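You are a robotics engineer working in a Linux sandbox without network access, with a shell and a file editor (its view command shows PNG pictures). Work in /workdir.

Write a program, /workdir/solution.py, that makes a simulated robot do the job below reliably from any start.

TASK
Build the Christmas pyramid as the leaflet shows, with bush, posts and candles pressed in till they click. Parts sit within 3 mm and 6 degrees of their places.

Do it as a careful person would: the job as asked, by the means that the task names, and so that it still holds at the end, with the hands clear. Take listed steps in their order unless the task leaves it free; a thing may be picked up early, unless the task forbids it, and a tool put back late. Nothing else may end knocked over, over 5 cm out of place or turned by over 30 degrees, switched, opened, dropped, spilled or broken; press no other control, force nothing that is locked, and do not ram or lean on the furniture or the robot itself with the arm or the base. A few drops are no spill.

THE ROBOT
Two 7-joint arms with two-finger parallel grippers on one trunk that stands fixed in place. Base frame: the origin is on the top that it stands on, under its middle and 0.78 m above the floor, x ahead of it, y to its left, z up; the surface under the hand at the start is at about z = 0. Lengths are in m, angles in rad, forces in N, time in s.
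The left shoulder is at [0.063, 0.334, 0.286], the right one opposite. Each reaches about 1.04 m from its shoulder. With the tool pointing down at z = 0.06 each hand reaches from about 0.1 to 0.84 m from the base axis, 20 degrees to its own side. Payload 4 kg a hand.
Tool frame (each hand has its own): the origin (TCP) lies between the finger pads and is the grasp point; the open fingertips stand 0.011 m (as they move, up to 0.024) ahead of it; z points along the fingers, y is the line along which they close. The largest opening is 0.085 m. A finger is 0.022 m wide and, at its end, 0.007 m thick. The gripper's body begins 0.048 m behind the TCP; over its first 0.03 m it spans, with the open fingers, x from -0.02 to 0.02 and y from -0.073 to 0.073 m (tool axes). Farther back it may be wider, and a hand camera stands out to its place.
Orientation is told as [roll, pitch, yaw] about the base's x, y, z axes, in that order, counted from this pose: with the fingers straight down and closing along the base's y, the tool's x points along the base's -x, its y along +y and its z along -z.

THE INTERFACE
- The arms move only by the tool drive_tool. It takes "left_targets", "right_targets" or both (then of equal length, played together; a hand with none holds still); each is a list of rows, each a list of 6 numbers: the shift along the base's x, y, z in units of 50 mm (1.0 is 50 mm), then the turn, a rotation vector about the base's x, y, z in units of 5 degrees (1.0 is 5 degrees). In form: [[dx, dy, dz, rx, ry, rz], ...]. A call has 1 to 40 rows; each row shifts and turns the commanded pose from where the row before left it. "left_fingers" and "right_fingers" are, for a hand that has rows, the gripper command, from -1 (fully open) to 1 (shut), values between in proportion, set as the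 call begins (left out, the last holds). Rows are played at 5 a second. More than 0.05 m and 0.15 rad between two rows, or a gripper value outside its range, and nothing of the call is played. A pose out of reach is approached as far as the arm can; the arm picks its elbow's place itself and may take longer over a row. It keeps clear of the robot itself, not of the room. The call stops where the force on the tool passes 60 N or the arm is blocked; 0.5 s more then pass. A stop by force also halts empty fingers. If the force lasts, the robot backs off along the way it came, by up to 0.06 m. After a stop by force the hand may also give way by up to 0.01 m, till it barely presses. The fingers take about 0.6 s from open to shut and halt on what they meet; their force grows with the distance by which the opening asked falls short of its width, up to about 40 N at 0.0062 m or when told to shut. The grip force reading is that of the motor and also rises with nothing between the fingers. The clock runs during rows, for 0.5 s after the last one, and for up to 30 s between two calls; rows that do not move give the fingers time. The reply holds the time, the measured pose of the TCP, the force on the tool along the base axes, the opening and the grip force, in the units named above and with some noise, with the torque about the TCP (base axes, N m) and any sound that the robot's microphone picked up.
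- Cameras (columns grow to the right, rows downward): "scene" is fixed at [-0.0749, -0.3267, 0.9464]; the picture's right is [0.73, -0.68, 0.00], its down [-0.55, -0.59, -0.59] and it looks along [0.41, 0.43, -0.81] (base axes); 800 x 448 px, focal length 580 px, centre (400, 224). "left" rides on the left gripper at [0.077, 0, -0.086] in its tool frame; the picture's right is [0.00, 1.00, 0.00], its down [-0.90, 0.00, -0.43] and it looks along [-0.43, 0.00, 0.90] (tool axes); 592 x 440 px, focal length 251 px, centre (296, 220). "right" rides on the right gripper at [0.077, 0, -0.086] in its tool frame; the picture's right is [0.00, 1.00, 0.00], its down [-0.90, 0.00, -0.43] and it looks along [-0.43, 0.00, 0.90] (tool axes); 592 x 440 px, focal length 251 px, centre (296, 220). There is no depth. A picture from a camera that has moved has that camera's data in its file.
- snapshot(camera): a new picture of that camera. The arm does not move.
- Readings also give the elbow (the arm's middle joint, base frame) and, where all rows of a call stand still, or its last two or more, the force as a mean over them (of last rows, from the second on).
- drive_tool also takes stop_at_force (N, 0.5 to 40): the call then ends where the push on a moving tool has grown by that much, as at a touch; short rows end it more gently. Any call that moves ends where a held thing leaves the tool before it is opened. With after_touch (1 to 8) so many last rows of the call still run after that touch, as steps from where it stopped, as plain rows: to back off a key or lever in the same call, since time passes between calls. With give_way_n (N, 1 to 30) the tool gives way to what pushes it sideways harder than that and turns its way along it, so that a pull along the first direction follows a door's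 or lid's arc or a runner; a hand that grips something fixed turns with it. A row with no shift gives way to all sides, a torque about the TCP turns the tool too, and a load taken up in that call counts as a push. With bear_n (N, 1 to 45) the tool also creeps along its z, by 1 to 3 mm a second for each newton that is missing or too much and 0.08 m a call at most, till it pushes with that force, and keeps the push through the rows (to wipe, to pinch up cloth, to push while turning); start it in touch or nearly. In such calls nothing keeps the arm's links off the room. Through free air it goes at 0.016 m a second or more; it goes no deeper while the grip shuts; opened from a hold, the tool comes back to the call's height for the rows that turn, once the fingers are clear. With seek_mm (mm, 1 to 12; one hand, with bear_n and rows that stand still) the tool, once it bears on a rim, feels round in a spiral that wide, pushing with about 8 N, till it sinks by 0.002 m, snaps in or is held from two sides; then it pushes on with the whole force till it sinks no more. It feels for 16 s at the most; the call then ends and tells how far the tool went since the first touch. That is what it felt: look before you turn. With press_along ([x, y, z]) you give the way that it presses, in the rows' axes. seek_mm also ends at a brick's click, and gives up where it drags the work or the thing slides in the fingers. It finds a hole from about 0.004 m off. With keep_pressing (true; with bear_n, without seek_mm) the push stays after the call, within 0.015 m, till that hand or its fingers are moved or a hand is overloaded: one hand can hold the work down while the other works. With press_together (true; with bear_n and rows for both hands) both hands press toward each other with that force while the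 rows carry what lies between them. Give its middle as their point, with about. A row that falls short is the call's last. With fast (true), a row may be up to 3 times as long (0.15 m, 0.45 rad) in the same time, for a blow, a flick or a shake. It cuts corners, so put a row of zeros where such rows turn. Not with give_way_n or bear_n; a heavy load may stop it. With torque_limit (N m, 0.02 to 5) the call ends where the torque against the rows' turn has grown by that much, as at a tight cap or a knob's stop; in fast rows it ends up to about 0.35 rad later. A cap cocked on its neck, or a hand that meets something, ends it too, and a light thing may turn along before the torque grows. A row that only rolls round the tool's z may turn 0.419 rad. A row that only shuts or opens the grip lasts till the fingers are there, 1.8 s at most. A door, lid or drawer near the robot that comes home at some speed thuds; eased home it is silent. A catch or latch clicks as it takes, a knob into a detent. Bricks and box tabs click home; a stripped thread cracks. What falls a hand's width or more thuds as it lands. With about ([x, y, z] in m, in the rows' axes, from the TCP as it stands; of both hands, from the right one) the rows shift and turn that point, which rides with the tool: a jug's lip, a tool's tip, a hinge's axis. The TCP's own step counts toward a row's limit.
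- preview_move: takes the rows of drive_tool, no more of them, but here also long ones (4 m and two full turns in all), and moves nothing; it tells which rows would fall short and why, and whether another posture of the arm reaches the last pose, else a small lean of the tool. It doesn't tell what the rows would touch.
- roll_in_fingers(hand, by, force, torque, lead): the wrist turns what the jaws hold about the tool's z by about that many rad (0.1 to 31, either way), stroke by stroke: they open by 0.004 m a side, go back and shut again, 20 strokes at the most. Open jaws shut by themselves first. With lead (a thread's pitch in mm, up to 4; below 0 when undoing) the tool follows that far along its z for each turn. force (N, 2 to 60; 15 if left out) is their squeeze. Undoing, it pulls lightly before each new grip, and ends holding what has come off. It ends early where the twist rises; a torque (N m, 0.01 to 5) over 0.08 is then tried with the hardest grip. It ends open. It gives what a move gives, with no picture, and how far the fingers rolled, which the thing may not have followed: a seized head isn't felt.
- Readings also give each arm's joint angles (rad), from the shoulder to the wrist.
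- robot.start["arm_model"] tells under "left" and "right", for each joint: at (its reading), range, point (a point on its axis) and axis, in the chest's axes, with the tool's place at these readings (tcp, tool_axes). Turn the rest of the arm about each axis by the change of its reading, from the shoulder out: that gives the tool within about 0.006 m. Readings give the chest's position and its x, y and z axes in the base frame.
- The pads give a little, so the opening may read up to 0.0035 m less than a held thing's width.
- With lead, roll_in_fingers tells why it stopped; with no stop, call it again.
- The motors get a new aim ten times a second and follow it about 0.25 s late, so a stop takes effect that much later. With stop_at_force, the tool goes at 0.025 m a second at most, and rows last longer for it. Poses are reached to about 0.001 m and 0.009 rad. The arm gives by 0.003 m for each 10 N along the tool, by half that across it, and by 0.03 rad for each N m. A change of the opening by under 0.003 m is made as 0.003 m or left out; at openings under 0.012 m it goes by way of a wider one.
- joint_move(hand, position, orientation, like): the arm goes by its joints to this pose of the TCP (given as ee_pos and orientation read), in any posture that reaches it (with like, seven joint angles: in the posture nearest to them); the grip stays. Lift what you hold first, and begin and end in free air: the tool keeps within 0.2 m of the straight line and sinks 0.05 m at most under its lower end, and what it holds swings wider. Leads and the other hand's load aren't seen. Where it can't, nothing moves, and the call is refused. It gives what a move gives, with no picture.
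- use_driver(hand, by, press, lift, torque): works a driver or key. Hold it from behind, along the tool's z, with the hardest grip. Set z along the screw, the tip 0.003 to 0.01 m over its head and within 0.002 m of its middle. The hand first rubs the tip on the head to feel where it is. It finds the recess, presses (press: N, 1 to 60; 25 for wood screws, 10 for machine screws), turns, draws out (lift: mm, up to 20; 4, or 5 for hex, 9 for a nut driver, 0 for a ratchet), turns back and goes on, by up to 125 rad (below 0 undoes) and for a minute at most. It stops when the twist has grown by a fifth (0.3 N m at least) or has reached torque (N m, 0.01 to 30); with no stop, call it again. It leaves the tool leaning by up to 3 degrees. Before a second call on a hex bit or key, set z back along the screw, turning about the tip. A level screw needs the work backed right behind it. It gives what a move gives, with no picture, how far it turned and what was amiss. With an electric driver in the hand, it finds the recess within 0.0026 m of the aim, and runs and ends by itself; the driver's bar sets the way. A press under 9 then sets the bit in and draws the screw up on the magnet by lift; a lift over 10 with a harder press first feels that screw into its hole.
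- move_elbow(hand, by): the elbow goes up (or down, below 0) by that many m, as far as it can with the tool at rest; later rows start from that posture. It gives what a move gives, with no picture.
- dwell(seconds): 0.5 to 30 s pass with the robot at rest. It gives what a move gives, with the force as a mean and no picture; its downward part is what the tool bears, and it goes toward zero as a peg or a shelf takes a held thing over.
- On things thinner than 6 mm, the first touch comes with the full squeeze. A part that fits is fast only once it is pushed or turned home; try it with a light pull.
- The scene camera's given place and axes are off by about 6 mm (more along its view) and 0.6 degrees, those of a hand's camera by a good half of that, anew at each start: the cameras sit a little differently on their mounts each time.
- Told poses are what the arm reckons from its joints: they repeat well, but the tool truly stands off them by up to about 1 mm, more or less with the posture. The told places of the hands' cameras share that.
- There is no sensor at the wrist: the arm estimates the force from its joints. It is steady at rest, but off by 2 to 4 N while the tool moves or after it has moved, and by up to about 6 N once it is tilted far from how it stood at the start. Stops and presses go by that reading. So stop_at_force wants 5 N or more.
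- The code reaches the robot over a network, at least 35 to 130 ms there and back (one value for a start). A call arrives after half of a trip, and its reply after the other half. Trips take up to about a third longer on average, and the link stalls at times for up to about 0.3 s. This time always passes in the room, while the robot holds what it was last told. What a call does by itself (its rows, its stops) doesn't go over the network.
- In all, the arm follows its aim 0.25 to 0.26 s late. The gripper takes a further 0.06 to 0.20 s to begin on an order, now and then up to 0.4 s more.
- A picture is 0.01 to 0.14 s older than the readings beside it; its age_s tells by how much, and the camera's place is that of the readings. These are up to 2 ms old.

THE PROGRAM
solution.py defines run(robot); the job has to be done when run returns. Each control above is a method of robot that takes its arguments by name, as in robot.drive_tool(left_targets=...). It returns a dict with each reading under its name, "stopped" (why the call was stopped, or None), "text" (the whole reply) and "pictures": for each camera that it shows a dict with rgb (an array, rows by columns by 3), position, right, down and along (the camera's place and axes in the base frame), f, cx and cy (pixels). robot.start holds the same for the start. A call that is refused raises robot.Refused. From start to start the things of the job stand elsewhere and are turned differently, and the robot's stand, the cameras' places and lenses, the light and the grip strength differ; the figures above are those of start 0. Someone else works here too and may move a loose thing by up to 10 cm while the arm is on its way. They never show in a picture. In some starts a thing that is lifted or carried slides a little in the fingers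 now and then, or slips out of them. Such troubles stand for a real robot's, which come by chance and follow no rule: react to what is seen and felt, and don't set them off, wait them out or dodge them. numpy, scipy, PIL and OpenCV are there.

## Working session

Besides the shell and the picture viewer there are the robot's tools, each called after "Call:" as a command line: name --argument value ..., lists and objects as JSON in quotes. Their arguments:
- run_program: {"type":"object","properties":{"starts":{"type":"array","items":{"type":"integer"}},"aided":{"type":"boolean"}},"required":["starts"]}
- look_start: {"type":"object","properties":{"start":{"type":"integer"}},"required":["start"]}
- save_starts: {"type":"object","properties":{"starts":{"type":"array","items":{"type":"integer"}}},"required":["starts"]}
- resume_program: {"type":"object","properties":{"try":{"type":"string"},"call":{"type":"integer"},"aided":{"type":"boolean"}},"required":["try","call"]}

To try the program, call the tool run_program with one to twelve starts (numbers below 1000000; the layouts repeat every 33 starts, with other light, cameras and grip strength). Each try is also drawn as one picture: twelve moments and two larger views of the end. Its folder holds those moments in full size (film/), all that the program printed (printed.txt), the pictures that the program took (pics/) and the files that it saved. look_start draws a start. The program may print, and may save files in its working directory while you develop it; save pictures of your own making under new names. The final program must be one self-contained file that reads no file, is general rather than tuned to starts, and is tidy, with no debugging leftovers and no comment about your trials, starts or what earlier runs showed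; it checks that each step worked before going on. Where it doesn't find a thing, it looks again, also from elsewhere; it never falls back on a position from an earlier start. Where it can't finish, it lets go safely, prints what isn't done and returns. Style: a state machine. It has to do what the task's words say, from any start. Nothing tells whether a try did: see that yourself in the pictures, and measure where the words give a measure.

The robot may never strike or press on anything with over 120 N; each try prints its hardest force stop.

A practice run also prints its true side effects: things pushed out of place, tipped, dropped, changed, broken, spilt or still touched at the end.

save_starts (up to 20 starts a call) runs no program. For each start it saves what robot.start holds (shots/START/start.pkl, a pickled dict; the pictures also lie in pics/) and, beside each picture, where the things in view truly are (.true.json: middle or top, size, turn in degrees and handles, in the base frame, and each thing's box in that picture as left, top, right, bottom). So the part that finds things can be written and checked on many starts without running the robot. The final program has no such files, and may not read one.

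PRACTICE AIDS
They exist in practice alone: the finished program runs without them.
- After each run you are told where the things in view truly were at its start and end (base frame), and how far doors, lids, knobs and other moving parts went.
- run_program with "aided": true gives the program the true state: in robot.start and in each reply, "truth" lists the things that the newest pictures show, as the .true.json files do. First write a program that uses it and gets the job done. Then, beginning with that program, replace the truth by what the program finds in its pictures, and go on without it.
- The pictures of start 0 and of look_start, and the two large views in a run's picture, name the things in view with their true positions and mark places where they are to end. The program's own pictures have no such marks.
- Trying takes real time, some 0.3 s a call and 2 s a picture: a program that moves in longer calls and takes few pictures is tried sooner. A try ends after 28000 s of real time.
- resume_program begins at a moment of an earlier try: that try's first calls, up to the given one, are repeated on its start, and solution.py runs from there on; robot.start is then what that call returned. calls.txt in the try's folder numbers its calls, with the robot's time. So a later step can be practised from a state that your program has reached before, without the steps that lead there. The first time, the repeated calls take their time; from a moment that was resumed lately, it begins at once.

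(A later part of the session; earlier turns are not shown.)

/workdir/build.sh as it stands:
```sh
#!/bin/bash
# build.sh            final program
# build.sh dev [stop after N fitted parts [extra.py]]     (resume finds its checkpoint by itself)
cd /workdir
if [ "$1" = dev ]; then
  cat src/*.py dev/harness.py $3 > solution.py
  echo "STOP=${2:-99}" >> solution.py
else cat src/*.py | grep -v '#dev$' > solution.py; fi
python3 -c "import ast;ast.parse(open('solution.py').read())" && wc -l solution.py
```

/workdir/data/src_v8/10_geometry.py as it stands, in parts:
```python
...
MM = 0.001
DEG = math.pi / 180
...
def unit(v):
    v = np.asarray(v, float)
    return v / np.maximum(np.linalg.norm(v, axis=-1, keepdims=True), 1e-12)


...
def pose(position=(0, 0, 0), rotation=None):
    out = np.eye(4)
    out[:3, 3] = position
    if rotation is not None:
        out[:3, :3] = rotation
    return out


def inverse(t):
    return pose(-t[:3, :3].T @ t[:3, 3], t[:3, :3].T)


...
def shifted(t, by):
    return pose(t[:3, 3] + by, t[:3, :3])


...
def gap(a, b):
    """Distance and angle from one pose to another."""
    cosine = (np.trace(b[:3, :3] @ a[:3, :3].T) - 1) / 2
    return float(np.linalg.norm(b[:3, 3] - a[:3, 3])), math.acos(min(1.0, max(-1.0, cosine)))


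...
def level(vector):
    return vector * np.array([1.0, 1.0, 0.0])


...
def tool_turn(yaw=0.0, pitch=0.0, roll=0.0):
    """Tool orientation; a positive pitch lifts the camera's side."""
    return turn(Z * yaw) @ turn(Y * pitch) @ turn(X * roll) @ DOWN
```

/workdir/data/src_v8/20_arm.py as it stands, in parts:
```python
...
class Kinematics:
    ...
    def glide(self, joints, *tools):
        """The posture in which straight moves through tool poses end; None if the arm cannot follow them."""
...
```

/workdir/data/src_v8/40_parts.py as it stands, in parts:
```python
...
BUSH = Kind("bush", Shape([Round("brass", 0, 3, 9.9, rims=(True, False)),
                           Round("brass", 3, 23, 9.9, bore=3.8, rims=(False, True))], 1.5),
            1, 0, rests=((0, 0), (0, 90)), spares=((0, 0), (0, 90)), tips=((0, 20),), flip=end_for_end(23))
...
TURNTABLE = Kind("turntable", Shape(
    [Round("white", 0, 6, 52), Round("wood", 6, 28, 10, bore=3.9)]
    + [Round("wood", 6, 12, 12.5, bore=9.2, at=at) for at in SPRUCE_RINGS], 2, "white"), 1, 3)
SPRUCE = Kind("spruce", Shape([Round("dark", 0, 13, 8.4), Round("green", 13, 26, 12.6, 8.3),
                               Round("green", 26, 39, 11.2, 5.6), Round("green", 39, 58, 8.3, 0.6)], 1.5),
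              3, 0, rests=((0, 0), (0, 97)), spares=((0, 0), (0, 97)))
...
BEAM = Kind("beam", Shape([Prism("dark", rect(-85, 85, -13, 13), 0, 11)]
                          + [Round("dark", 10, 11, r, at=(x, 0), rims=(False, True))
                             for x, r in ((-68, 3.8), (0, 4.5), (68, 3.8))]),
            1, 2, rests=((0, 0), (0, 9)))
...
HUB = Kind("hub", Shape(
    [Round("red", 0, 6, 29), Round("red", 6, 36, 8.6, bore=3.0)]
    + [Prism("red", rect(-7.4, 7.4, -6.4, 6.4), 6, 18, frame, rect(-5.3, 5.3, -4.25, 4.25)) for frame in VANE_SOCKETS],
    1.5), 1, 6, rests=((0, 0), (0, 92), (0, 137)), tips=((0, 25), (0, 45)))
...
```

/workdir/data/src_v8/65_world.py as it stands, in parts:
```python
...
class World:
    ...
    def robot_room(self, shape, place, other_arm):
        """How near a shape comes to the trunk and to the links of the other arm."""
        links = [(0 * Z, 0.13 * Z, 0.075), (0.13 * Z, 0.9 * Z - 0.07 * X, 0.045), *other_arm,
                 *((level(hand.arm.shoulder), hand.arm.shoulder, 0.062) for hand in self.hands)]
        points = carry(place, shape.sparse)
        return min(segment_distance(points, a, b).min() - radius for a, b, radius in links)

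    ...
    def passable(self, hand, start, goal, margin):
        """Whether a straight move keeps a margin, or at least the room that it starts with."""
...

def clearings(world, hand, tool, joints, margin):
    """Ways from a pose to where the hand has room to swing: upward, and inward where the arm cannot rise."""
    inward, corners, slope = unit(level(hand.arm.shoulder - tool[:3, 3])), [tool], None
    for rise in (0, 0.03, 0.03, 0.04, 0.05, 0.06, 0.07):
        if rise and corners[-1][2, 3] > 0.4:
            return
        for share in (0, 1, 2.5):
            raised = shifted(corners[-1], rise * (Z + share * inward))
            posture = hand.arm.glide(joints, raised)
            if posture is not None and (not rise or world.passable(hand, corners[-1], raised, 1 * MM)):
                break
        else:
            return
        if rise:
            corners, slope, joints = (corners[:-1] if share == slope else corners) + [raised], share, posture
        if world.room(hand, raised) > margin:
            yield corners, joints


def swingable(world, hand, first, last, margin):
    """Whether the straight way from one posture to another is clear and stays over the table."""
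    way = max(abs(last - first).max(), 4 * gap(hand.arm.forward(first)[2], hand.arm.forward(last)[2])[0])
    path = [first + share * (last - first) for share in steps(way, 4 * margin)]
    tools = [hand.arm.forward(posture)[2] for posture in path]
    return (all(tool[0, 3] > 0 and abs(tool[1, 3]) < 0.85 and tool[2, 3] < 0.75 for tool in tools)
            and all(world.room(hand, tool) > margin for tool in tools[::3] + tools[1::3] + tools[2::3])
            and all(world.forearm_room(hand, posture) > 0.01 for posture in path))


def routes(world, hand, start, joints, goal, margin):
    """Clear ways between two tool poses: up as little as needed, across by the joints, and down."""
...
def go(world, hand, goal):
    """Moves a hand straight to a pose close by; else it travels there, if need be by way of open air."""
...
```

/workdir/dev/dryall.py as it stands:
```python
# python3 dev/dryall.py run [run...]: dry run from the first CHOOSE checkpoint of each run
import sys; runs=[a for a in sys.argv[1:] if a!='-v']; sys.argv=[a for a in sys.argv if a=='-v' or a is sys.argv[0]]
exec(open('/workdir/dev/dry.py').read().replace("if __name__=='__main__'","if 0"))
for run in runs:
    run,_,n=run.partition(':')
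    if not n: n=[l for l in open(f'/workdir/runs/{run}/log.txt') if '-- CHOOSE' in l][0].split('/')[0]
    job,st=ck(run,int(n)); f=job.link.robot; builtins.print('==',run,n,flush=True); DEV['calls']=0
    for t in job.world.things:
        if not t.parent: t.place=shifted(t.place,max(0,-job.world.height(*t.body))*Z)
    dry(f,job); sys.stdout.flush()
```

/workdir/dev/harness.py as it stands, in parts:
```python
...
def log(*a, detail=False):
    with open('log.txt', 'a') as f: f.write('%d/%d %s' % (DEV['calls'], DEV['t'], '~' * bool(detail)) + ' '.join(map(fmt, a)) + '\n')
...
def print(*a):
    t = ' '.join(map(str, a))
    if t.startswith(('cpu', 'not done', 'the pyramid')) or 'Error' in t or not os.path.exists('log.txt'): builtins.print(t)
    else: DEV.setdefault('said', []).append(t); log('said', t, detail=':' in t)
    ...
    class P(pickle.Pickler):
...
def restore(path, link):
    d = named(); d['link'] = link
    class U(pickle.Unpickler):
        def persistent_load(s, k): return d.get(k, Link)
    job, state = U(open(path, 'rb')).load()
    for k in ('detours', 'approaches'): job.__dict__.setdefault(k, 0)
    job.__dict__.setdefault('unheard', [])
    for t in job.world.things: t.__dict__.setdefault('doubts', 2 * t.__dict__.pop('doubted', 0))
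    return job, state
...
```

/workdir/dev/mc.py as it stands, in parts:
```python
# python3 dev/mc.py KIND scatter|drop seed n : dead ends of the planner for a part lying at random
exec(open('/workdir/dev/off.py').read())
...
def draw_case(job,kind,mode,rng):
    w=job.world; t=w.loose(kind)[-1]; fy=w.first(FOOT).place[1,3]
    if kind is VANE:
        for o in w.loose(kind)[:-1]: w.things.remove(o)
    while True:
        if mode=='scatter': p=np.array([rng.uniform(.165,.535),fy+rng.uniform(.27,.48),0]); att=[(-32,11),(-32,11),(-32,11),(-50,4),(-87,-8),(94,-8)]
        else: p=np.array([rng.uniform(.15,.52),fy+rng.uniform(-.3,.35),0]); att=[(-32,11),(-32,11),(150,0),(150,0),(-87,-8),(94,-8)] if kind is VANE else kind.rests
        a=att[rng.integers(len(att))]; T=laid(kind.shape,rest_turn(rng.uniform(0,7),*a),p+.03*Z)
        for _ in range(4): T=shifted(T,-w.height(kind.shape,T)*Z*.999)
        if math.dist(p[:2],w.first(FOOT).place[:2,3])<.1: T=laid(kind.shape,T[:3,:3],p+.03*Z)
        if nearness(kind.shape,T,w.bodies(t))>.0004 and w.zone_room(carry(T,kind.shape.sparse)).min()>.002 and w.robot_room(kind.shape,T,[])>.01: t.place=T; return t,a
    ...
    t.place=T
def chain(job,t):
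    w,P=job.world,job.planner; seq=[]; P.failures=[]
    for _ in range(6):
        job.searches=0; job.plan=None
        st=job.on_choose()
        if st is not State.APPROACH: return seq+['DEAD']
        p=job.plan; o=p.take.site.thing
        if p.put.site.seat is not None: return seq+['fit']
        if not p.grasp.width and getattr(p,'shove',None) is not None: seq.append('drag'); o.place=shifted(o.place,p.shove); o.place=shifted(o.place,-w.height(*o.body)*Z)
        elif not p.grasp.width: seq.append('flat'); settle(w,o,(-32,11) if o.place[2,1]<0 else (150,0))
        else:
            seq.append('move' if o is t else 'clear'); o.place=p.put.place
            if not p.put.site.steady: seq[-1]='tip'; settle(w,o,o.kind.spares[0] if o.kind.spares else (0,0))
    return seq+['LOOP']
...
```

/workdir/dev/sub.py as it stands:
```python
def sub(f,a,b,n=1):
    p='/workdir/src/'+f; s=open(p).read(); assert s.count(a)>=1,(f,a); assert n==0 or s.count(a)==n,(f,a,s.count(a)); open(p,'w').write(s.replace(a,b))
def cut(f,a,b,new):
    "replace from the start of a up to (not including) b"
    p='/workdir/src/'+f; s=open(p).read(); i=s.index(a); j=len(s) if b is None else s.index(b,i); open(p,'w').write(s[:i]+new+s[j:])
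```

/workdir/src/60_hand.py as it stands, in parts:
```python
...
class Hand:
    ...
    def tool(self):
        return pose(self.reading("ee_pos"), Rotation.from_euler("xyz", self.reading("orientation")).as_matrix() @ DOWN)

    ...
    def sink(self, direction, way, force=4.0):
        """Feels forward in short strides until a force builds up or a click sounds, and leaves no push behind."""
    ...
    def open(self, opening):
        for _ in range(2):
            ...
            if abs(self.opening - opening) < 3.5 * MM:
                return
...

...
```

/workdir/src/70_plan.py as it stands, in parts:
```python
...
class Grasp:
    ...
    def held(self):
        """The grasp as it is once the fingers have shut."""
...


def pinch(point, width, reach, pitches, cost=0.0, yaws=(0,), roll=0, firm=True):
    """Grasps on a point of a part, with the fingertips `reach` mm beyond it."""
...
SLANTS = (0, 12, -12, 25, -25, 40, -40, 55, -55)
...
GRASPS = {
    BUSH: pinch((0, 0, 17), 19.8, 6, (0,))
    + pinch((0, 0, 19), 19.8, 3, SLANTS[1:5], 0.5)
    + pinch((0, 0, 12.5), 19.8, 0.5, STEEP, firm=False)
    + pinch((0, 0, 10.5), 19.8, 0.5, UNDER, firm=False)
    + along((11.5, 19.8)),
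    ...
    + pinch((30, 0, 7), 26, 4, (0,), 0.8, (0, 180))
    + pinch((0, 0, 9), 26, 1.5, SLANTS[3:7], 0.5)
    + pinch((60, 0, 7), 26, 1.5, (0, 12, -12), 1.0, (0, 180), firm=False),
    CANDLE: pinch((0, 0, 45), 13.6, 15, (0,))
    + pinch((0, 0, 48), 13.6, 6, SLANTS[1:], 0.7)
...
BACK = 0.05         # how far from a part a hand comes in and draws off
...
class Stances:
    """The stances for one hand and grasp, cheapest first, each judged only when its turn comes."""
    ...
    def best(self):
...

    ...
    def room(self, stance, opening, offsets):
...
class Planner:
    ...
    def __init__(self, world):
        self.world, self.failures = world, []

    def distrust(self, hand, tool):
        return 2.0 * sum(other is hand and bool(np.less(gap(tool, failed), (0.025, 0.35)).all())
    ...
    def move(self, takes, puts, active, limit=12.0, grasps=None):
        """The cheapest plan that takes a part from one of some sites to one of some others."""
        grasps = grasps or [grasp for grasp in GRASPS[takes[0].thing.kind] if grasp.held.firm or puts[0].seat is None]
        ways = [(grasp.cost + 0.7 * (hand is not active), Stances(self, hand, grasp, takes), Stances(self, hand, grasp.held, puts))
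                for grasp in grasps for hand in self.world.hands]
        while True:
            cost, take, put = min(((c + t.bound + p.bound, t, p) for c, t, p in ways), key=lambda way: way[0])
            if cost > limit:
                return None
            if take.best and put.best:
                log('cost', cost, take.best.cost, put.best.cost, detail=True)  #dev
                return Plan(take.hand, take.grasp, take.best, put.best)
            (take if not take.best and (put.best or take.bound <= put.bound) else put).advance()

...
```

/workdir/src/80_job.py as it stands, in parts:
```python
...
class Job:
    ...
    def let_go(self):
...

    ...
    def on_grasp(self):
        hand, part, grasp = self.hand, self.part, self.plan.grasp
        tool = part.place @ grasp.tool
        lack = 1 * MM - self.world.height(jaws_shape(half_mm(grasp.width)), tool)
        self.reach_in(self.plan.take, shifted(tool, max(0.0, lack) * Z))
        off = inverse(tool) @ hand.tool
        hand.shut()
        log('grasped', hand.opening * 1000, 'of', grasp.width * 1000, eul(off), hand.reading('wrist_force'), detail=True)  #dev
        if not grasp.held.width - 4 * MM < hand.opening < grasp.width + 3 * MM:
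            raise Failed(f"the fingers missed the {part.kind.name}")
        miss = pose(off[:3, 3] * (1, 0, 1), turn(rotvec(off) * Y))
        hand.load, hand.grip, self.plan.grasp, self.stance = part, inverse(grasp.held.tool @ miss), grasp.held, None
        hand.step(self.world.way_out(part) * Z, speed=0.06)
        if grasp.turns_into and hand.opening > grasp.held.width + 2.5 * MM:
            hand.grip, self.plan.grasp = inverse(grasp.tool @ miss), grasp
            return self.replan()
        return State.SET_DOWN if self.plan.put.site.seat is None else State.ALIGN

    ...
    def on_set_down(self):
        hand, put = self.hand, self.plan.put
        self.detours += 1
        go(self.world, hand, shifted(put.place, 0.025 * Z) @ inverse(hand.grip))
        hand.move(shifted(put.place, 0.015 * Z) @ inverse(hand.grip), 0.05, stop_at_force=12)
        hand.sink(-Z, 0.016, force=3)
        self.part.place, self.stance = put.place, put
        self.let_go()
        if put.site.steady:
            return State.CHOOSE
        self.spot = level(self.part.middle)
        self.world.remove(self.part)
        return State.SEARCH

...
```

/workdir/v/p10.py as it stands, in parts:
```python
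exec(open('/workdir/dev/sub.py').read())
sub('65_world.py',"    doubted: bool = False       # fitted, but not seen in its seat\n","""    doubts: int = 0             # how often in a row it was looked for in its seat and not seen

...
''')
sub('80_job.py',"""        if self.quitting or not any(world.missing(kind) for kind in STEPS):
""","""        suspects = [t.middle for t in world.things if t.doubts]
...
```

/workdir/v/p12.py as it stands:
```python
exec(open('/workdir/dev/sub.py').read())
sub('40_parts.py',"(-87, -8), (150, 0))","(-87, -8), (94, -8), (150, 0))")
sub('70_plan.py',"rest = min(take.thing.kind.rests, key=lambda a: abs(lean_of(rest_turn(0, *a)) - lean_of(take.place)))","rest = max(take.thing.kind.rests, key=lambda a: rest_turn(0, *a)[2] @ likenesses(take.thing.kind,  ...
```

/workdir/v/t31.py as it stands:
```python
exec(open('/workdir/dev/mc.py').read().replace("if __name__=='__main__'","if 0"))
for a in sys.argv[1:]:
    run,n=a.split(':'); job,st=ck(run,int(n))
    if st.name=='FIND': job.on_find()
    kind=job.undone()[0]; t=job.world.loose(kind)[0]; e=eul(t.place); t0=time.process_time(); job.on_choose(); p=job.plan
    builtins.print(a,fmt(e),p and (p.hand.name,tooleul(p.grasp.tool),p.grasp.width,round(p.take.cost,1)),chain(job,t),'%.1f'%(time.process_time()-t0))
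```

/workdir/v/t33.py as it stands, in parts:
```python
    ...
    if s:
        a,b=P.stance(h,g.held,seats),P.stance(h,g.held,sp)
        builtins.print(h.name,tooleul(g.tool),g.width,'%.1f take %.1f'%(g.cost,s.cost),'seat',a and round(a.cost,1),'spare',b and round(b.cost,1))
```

```bash
cd /workdir && python3 - <<'E'
exec(open('dev/sub.py').read())
cut('70_plan.py','''        grasps = grasps or [grasp for grasp in GRASPS''','''        while True:
            cost, take''','''        to_seat = puts[0].seat is not None
        grasps = grasps or [grasp for grasp in GRASPS[takes[0].thing.kind] if grasp.held.firm or not to_seat]
        ways = [(grasp.cost + 0.7 * (hand is not active), Stances(self, hand, grasp, takes),
                 Stances(self, hand, grasp.held if to_seat else grasp, puts)) for grasp in grasps for hand in self.world.hands]
''')
sub('80_job.py','''        go(self.world, hand, shifted(put.place, 0.025 * Z) @ inverse(hand.grip))
        hand.move(shifted(put.place, 0.015 * Z) @ inverse(hand.grip), 0.05, stop_at_force=12)
        hand.sink(-Z, 0.016, force=3)
        self.part.place, self.stance = put.place, put
        self.let_go()
        if put.site.steady:
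''','''        go(self.world, hand, shifted(put.tool, 0.025 * Z))
        hand.move(shifted(put.tool, 0.015 * Z), 0.05, stop_at_force=12)
        hand.sink(-Z, 0.016, force=3)
        as_planned = gap(hand.held, put.place)[1] < 10 * DEG
        self.part.place, self.stance = put.place, put
        self.let_go()
        if put.site.steady and as_planned:
''')
E
./build.sh dev; python3 v/t31.py 023_start70:696 025_start48:733 025_start48:776 $(grep -B3 "PLAN vane left seat None" runs/025_start56/log.txt | grep -m1 CHOOSE | sed 's/\/.*//; s/^/025_start56:/') 2>&1 | grep start; sed -i 's/P.stance(h,g.held,sp)/P.stance(h,g,sp)/' v/t33.py; python3 v/t33.py 025_start48:776 2>/dev/null | grep -v "^flip\|^foot\|^found"
```

```text
2697 solution.py
023_start70:696 [134.4 270.8 6.3 -42.7 6.3 23.5] ('left', [27, -8, 32, -39, -33, -156], 0.013000000000000001, np.float64(1.8)) ['move', 'fit'] 4.6
025_start48:733 [230.3 365.2 1.7 -31.5 9.8 146.5] ('left', [1, -8, 32, 39, -33, -24], 0.013000000000000001, np.float64(0.3)) ['move', 'fit'] 2.6
025_start48:776 [177.3 331.3 18.6 133.2 -0.9 137.3] None ['DEAD'] 12.0
025_start56:724 [393.1 530.7 -0.2 -31.2 9.0 157.9] ('left', [14, -12, 37, -32, 0, 180], 0.013000000000000001, np.float64(0.6)) ['fit'] 0.9
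40 spare sites
left [0, 22, 0, -90, 90, 0] 0.01 3.5 take 1.0 seat None spare None
left [0, 22, 0, -90, -90, 0] 0.01 3.5 take 1.1 seat None spare None
```

```bash
cd /workdir && python3 v/t33.py 025_start48:733 2>/dev/null | sed 's/0.013000000000000001/13/' | head -20; python3 v/t26.py 025_start48:733 2>/dev/null | cut -c1-300
```

```text
40 spare sites
left [-1, 0, 36, 0, -40, 0] 0.0079 1.8 take 0.9 seat None spare 0.9
left [-1, 0, 36, 0, 40, 180] 0.0079 1.8 take 1.8 seat None spare 1.2
left [1, -5, 33, 23, -38, -15] 13 1.9 take 0.5 seat None spare 0.6
left [1, -5, 33, -23, 38, 165] 13 1.9 take 1.2 seat None spare 0.9
left [1, -8, 32, 39, -33, -24] 13 2.1 take 0.3 seat None spare 0.6
left [1, -8, 32, -39, 33, 156] 13 2.1 take 0.5 seat None spare 0.7
left [0, -9, 33, 39, -33, -24] 13 2.5 take 0.3 seat None spare 0.6
left [0, -9, 33, -39, 33, 156] 13 2.5 take 0.5 seat None spare 0.7
left [5, -14, 33, 47, -18, -18] 13 2.8 take 1.0 seat None spare 0.5
left [0, -12, 31, 52, -28, -30] 13 3.3 take 0.3 seat None spare 0.6
left [5, -14, 33, -47, 18, 162] 13 2.8 take 1.0 seat None spare 0.5
left [0, -12, 31, -52, 28, 150] 13 3.3 take 0.3 seat None spare 0.6
left [22, -7, 32, 37, -34, -23] 0.028 2.3 take 0.7 seat None spare 0.6
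left [22, -7, 32, -37, 34, 157] 0.028 2.3 take 1.3 seat None spare 0.7
025_start48 [230.3 365.2 1.7 -31.5 9.8 146.5]
{('left', 'ik'): 72, ('left', 'table'): 48, ('left', 'ways'): 8, ('right', 'across'): 94, ('right', 'table'): 48} [('l', -1, 0, 36, 0, -40, 0, 0.2), ('l', -1, 0, 36, 0, 40, 180, 0.2), ('l', 1, -5, 33, 23, -38, -15, 0.2), ('l', 1, -5, 33, -23, 38, 165, 0.3), ('l', 1, -8, 32, 39, -33, -24, 0.0), ('l',
```

```bash
cd /workdir && python3 - <<'E'
exec(open('dev/sub.py').read())
sub('70_plan.py','''    + pinch((60, 0, 7), 26, 1.5, (0, 12, -12), 1.0, (0, 180), firm=False),''','''    + pinch((60, 0, 7), 26, 1.5, SLANTS[:3], 1.0, (0, 180), firm=False)
    + pinch((68, 0, 9), 26, 1.5, SLANTS[3:], 1.0, (0, 180), firm=False),''')
cut('65_world.py','def clearings(','def swingable','''def clearings(world, hand, tool, joints, margin):
    """Ways from a pose to where the hand has room to swing: up; also out beside the shoulder and in far from it."""
    inward, corners, slope = unit(level(hand.arm.shoulder - tool[:3, 3])), [tool], None
    for rise in (0, 0.03, 0.03, 0.04, 0.05, 0.06, 0.07):
        if rise and corners[-1][2, 3] > 0.4:
            return
        for share in (-1, 0) if world.robot_room(hand.shape, corners[-1], []) < margin else (0, 1, 2.5):
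            raised = shifted(corners[-1], rise * (Z + share * inward))
            posture = hand.arm.glide(joints, raised)
            if posture is not None and (not rise or world.passable(hand, corners[-1], raised, 1 * MM)):
                break
        else:
            return
        if rise:
            corners, slope, joints = (corners[:-1] if share == slope else corners) + [raised], share, posture
        if world.room(hand, raised) > margin:
            yield corners, joints


''')
s=open('dev/mc.py').read()
s=s.replace("""        if mode=='scatter': p=""","""        if mode=='scatter' and kind is BEAM: p=np.array([rng.uniform(.07,.25),fy+rng.uniform(-.2,.22),0]); att=[(0,0)]
        elif mode=='scatter' and kind in (TURNTABLE,SPRUCE): p=np.array([rng.uniform(.12,.58),fy+rng.uniform(-.44,-.15),0]); att=[(0,0)]
        elif mode=='scatter' and kind in (BUSH,HUB): p=np.array([rng.uniform(.16,.52),fy+rng.uniform(.08,.28),0]); att=[(0,0)]
        elif mode=='scatter': p=""")
s=s.replace("""        if p.put.site.seat is not None: return""","""        if not travels(job,p): seq.append('NOWAY'); P.failures.append((p.hand,p.take.tool)); continue
        if p.put.site.seat is not None: return""")
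s=s.replace("def chain(","""def reaches(w,h,goal):
    vias=[pose((x,y*h.side,0.38),tool_turn(math.pi+yaw*h.side)) for yaw in (0,-1.3,1.3) for x,y in ((0.42,0.2),(0.36,0.48))]
    return any(any(routes(w,h,v,h.arm.best(v)[0],goal,m)) for m in (.02,.011) for v in vias)
def travels(job,p):
    w,h,r=job.world,p.hand,job.link.readings; old=dict(r); o=h.other
    r[h.name+'_grip_width']=p.take.opening; r[o.name+'_joint angles']=o.arm.best(o.parking)[0]
    ok=reaches(w,h,shifted(p.take.tool,BACK*p.take.away)); t=p.take.site.thing
    if ok and p.grasp.width:
        r[h.name+'_grip_width']=p.grasp.width; h.load,h.grip=t,inverse(p.take.tool)@p.take.place
        ok=reaches(w,h,shifted(p.take.tool,p.take.site.rise*Z)); h.load=None
    r.update(old); return ok
def chain(""")
open('dev/mc.py','w').write(s)
E
./build.sh dev; python3 v/t31.py 025_start53:338 025_start53:353 023_start70:696 2>&1 | grep start; (python3 dev/mc.py beam scatter 0 120 > v/mc_a.txt &  python3 dev/mc.py beam scatter 120 120 > v/mc_b.txt; wait); cat v/mc_[ab].txt | awk '{s=""; for(i=10;i<NF;i++) s=s" "$i; c[s]++} END{for(k in c) print c[k],k}' | sort -rn; grep -hE "DEAD|NOWAY|LOOP" v/mc_[ab].txt | head -20
```

```text
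2698 solution.py
025_start53:338 [104.0 235.3 6.0 -0.2 3.6 -170.8] ('left', [82, 0, 26, 0, -40, 180], 0.026000000000000002, np.float64(0.2)) ['move', 'fit'] 1.5
025_start53:353 [103.2 236.0 4.0 0.2 3.5 -170.8] None ['DEAD'] 0.4
023_start70:696 [134.4 270.8 6.3 -42.7 6.3 23.5] ('left', [27, -8, 32, -39, -33, -156], 0.013000000000000001, np.float64(1.8)) ['move', 'fit'] 4.7
225  fit
13  move fit
1  NOWAY NOWAY NOWAY NOWAY move fit
1  DEAD
61 [137, 94, 0, 0, 0, -91] fy -0.03 DEAD 0s
168 [113, 221, 9, 0, 0, -159] fy 0.12 NOWAY NOWAY NOWAY NOWAY move fit 15s
```

```bash
cd /workdir && python3 - <<'E'
exec(open('dev/sub.py').read())
sub('70_plan.py','''    + pinch((0, 0, 9), 26, 1.5, SLANTS[3:7], 0.5)
    + pinch((60, 0, 7), 26, 1.5, SLANTS[:3], 1.0, (0, 180), firm=False)
    + pinch((68, 0, 9), 26, 1.5, SLANTS[3:], 1.0, (0, 180), firm=False),''','''    + pinch((0, 0, 9), 26, 1.5, (25, -25), 0.5)
    + [grasp for x, pitch in itertools.product((0, 45, 70), SLANTS)
       for grasp in pinch((x, 0, 5.5 + abs(pitch) / 6.5), 26, 1.5, (pitch,), 1.0, (0, 180), firm=False)],''')
E
./build.sh dev; python3 v/t31.py 025_start53:338 025_start53:353 2>&1 | grep start; cat > dev/mcs.sh <<'E'
#!/bin/bash
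# mcs.sh kind mode n
(python3 dev/mc.py $1 $2 0 $(($3/2)) > v/mc_a.txt 2>v/mc_err.txt &  python3 dev/mc.py $1 $2 $(($3/2)) $(($3/2)) > v/mc_b.txt 2>>v/mc_err.txt; wait); cat v/mc_[ab].txt > v/mc_$1_$2.txt
echo "$1 $2: $(awk '{s=""; for(i=10;i<NF;i++) s=s" "$i; c[s]++} END{for(k in c) print c[k],k}' v/mc_$1_$2.txt | sort -rn | tr '\n' ';')"; grep -hE "DEAD|LOOP" v/mc_$1_$2.txt | head -${4:-8}; grep -i error v/mc_err.txt | head -3
E
chmod +x dev/mcs.sh; for k in beam bush spindle turntable; do dev/mcs.sh $k drop 100; done
```

```text
2698 solution.py
025_start53:338 [104.0 235.3 6.0 -0.2 3.6 -170.8] ('left', [84, 0, 29, 0, -40, 180], 0.026000000000000002, np.float64(0.2)) ['move', 'fit'] 2.2
025_start53:353 [103.2 236.0 4.0 0.2 3.5 -170.8] ('left', [84, 0, 29, 0, -40, 180], 0.026000000000000002, np.float64(0.3)) ['move', 'fit'] 2.3
beam drop: 86  fit;14  move fit;
bush drop: 
UnboundLocalError: cannot access local variable 'c' where it is not associated with a value
UnboundLocalError: cannot access local variable 'c' where it is not associated with a value
spindle drop: 90  fit;9  move fit;1  clear fit;
turntable drop: 96  fit;2  clear clear fit;1  move fit;1  DEAD;
81 [264, -300, 9, 0, 0, -54] fy -0.08 DEAD 2s
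```

```bash
cd /workdir && for k in spruce post candle hub; do dev/mcs.sh $k drop 80; done
```

```text
spruce drop: 58  fit;18  move fit;3  DEAD;1  clear move fit;
14 [401, -51, 44, 180, 83, 119] fy -0.08 DEAD 61s
39 [351, -54, 44, 180, 83, -57] fy -0.08 DEAD 50s
57 [424, -96, 44, 180, 83, -44] fy -0.08 DEAD 78s
post drop: 74  fit;6  move fit;
candle drop: 65  fit;9  DEAD;5  move fit;1  clear fit;
4 [347, 87, 37, 38, 90, 0] fy 0.12 DEAD 59s
14 [398, -45, 37, 61, 90, 0] fy -0.08 DEAD 53s
39 [355, -59, 37, -123, 90, 0] fy -0.08 DEAD 54s
40 [250, 187, 16, -45, 90, 0] fy 0.12 DEAD 5s
45 [333, -17, 37, 34, 90, 0] fy -0.08 DEAD 67s
52 [378, 194, 30, 0, 0, 3] fy 0.12 DEAD 30s
57 [429, -100, 37, -136, 90, 0] fy -0.08 DEAD 71s
71 [253, -3, 16, 105, 90, 0] fy -0.08 DEAD 5s
Still running in the background as job /tmp/bash_jobs.1000/6c21de3b7ce3 (pid 6409).
```

```bash
cd /workdir && sleep 200; cat /tmp/bash_jobs.1000/6c21de3b7ce3/stdout | tail -8; python3 - <<'E'
import glob,re
for f in sorted(glob.glob('/workdir/runs/02[2-5]_*/log.txt')):
    L=open(f).read().split('\n'); plan=''; g=0
    for i,l in enumerate(L):
        if ' PLAN ' in l: plan=l.split()[2]
        if 'grasped' in l: g=int(l.split()[0].split('/')[1]); gc=int(l.split('/')[0])
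        if 'FAILED' in l and 'slipped' in l:
            t=int(l.split()[0].split('/')[1]); fo=[x for x in L[i:i+60] if ' found '+plan in x][:1]
            print(f[14:-8],l.split()[0],plan,l.split()[2],'after %ds %d calls'%(t-g,int(l.split('/')[0])-gc),re.sub(r'.*?\) \(','',fo[0])[:50] if fo else '')
E
```

```text
14 [398, -45, 37, 61, 90, 0] fy -0.08 DEAD 53s
39 [355, -59, 37, -123, 90, 0] fy -0.08 DEAD 54s
40 [250, 187, 16, -45, 90, 0] fy 0.12 DEAD 5s
45 [333, -17, 37, 34, 90, 0] fy -0.08 DEAD 67s
52 [378, 194, 30, 0, 0, 3] fy 0.12 DEAD 30s
57 [429, -100, 37, -136, 90, 0] fy -0.08 DEAD 71s
71 [253, -3, 16, 105, 90, 0] fy -0.08 DEAD 5s
hub drop: 29  fit;26  tip fit;12  move fit;11  move tip fit;2  move move fit;
022_start39 146/244 turntable ALIGN after 4s 3 calls (516 -422 6 8 -3 111))
022_start39 752/1180 vane SET_DOWN after 5s 3 calls (303 260 10 -30 3 155))
022_start44 168/353 bush SET_DOWN after 152s 63 calls (206 344 9 -5 4 0))
023_start69 131/255 turntable ALIGN after 5s 3 calls (429 -250 9 0 0 3))
023_start69 151/298 turntable GRASP after 3s 2 calls (429 -250 9 0 0 3))
023_start71 114/264 bush GRASP after 3s 2 calls (230 283 9 0 0 0))
023_start76 66/154 bush ALIGN after 9s 6 calls (342 136 36 88 82 -63))
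023_start76 256/551 turntable ALIGN after 5s 3 calls (250 -117 8 0 0 106))
023_start76 799/1353 vane ALIGN after 6s 4 calls (371 321 9 -31 9 16))
023_start79 183/354 turntable GRASP after 3s 2 calls (206 -18 9 0 0 38))
023_start79 815/1326 vane SET_DOWN after 12s 5 calls (423 0 31 150 -3 -55))
025_start56 736/1149 vane GRASP after 3s 2 calls (393 530 2 -32 9 156))
025_start56 755/1194 vane GRASP after 3s 2 calls (392 528 1 -32 9 155))
025_start58 61/134 bush GRASP after 2s 2 calls (344 71 9 0 0 3))
```

```bash
cd /workdir && cp src/*.py data/src_v8/ && ./build.sh dev && python3 dev/dryall.py 025_start58 025_start51 2>&1 | tail -12
```

```text
2698 solution.py
113 REPLAN None 0.61 (176 -205 48 0 -11 -158)
118 REPLAN None 0.61 (176 -205 48 0 -11 -158)
122 REPLAN None 0.61 (176 -205 48 0 -11 -158)
127 REPLAN None 0.61 (176 -205 48 0 -11 -158)
131 REPLAN None 0.61 (176 -205 48 0 -11 -158)
136 REPLAN None 0.61 (176 -205 48 0 -11 -158)
140 REPLAN None 0.61 (176 -205 48 0 -11 -158)
145 REPLAN None 0.61 (176 -205 48 0 -11 -158)
150 REPLAN None 0.61 (176 -205 48 0 -11 -158)
154 REPLAN None 0.61 (176 -205 48 0 -11 -158)
not done: vane, vane, vane, vane
sim 846 cpu 96 calls 546
```

```bash
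cd /workdir && cat dev/dry.py | head -60; python3 dev/dryall.py 025_start51 2>&1 | cut -c1-150 | head -30
```

```text
# dry run of the state machine with perfect (stubbed) perception: python3 dev/dry.py survey:2 | 014_start7:ck
exec(open('/workdir/dev/off.py').read())
VERB='-v' in sys.argv
def log(*a,detail=False):
    if a[0] in ('FAILED glide','EXCEPTION','PLAN','FAILED','REPLAN','detour','FLATTEN','UNWATCHED','no side view','skipped view','SQUARE','replanning') and (VERB or a[0]!='PLAN' or a[4] is None or a[6]+a[7]>5): print('%.0f'%time.process_time(),' '.join(map(fmt,a))[:170])
def show(*a,**k): pass
def checkpoint(*a): pass
def from_survey(s):
    f=Fake(s); job=Job(f); cache=f'/workdir/data/world_{s}.pkl'
    if not os.path.exists(cache):
        S=pickle.load(open(f'/workdir/data/survey_{s}.pkl','rb')); H={h.name:h for h in job.hands}
        for h,e in pickle.load(open(f'/workdir/data/mount_{s}.pkl','rb')).items(): H[h].mount.error=e
        for p in S:
            if p['rgb'].ndim<3: p['rgb']=cv2.imdecode(p['rgb'],1)
        V=[View(p,H[p['hand']].mount,p['width']) for p in S if p['tag']=='s']
        F=min(likenesses(FOOT,search(FOOT,V,(.2,.55,-.3,.3),job.world)[0].place),key=lambda p:abs(yaw_of(p)))
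        w=job.world; w.add(FOOT,F); w.mat=find_mat(V,F); w.fence(); find_missing(w,V,(0.03,0.62,F[1,3]-.55,F[1,3]+.6),[])
        dump_world(w,cache)
    load_world(job.world,cache)
    for t in job.world.things: t.place=shifted(t.place,max(0,-job.world.height(*t.body))*Z)
    return f,job
def dump_world(w,cache): pickle.dump(([(t.kind.name,t.place) for t in w.things],[(sh.solids[0].__dict__,p) for sh,p in w.stands],w.mat[0].solids[0].outline,w.mat[1]),open(cache,'wb'))
def load_world(w,cache):
    things,stands,outline,mp=pickle.load(open(cache,'rb')); K={k.name:k for k in [FOOT,VANE_HOLDER,*STEPS]}
    w.things=[Thing(K[n],p) for n,p in things]
    w.stands=[(next(r for r in STANDS.values() if r.solids[0].z1==d['z1']),p) for d,p in stands]
    w.mat=(Shape([Prism('mat',outline[:,:2]/MM,-20,0)],50),mp); w.fence()
def dry(f,job):
    global register,locate,review_loose,track_foot,track_spindle,track_rotor,in_seat,fit_grip,review_fitted,find_missing
    saved=find_missing
    class V:
        def __init__(s,t): s.tool=t
    Hand.look=lambda s:V(s.tool)
    locate=lambda kind,start,*a:Fit(start,.8,200)
    register=review_fitted=lambda *a:None; review_loose=lambda *a:[]
    track_foot=track_spindle=track_rotor=in_seat=lambda *a:True
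    def find_missing(w,*a):
        if w.missing(VANE):
            p=job.part.place; m=carry(p,VANE.shape.middle); w.add(VANE,laid(VANE.shape,rest_turn(math.atan2(p[1,0],p[0,0])+.1,-32,11),np.r_[m[:2],w.floor(m,VANE)]))
            t=w.things[-1]; t.place=shifted(t.place,-w.height(*t.body)*Z)
        return []
    fit_grip=lambda w,h,v,p:Fit(h.held,.8,100)
    def shut(s): f.r[s.name+'_grip_width']=job.link.readings[s.name+'_grip_width']=job.plan.grasp.width if job.stance else 0
    Hand.shut=shut
    sink=Hand.sink
    def sink2(s,d,way,force=4):
        if force>10: s.link.clicked=True
        else: sink(s,d,way,force)
    Hand.sink=sink2
    for h in job.hands:
        h.mount.known=True; T=pose((0.30,0.63*h.side,0.33),tool_turn(math.pi+0.5*h.side)); f.put(h.name,T,h.arm.best(T)[0])
    job.link.readings.update(f.r); job.hand=job.hands[1]; t0=time.process_time()
    job.run(State.CHOOSE); print('sim %.0f cpu %.0f calls %d'%(f.t,time.process_time()-t0,DEV['calls']))
if __name__=='__main__': dry(*from_survey(int(sys.argv[1])))
== 025_start51 85
4 PLAN turntable right seat None cost 0.28 0.68 grasp (0 0 35 0 0 90) take (521 -423 44 6 -6 136) 30 put (283 104 44 0 0 -98) 30
13 no side view the left hand has no clear way
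13 no side view the left hand has no clear way
30 no side view the right hand has no clear way
47 REPLAN None 0.76 (176 -205 48 0 -11 -158)
52 REPLAN None 0.61 (176 -205 48 0 -11 -158)
57 REPLAN None 0.61 (176 -205 48 0 -11 -158)
62 REPLAN None 0.61 (176 -205 48 0 -11 -158)
66 REPLAN None 0.61 (176 -205 48 0 -11 -158)
71 REPLAN None 0.61 (176 -205 48 0 -11 -158)
75 REPLAN None 0.61 (176 -205 48 0 -11 -158)
80 REPLAN None 0.61 (176 -205 48 0 -11 -158)
84 REPLAN None 0.61 (176 -205 48 0 -11 -158)
88 REPLAN None 0.61 (176 -205 48 0 -11 -158)
93 REPLAN None 0.61 (176 -205 48 0 -11 -158)
97 REPLAN None 0.61 (176 -205 48 0 -11 -158)
not done: vane, vane, vane, vane
sim 846 cpu 97 calls 546
```

```bash
cd /workdir && python3 - <<'E'
exec(open('dev/sub.py').read())
sub('70_plan.py','''        self.world, self.failures = world, []
''','''        self.world, self.failures = world, []
        self.jams = 0   # how often a vane did not roll upright in the fingers
''')
sub('70_plan.py','''        ways = [(grasp.cost + 0.7 * (hand is not active), Stances(self, hand, grasp, takes),
''','''        ways = [(grasp.cost + 0.7 * (hand is not active) + self.jams * bool(grasp.turns_into), Stances(self, hand, grasp, takes),
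''')
sub('80_job.py','''            hand.grip, self.plan.grasp = inverse(grasp.tool @ miss), grasp
''','''            hand.grip, self.plan.grasp = inverse(grasp.tool @ miss), grasp
            self.planner.jams += 1
''')
s=open('dev/harness.py').read().replace("    job.__dict__.setdefault('unheard', [])\n","    job.__dict__.setdefault('unheard', []); job.planner.__dict__.setdefault('jams', 0)\n"); open('dev/harness.py','w').write(s)
E
./build.sh dev; python3 dev/dryall.py 025_start51 2>&1 | cut -c1-150 | tail -12 & sleep 3; sed 's/job.plan.grasp.width if/job.plan.grasp.held.width if/' -i dev/dry.py;  python3 dev/dryall.py 025_start58 2>&1 | cut -c1-150 | tail; wait
```

```text
2700 solution.py
15 no side view the left hand has no clear way
15 no side view the left hand has no clear way
15 UNWATCHED 0.80
31 PLAN beam right seat None cost 0.21 0.43 grasp (79 0 29 0 -25 180) take (168 39 41 9 -21 -114) 42 put (220 -198 38 0 -25 -101) 42
33 no side view the left hand has no clear way
33 UNWATCHED 0.80
47 no side view the right hand has no clear way
47 no side view the right hand has no clear way
the pyramid is built
sim 795 cpu 57 calls 471
== 025_start51 85
4 PLAN turntable right seat None cost 0.28 0.68 grasp (0 0 35 0 0 90) take (521 -423 44 6 -6 136) 30 put (283 104 44 0 0 -98) 30
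12 no side view the left hand has no clear way
12 no side view the left hand has no clear way
30 no side view the right hand has no clear way
48 REPLAN None 0.76 (176 -205 48 0 -11 -158)
the pyramid is built
sim 859 cpu 61 calls 480
```

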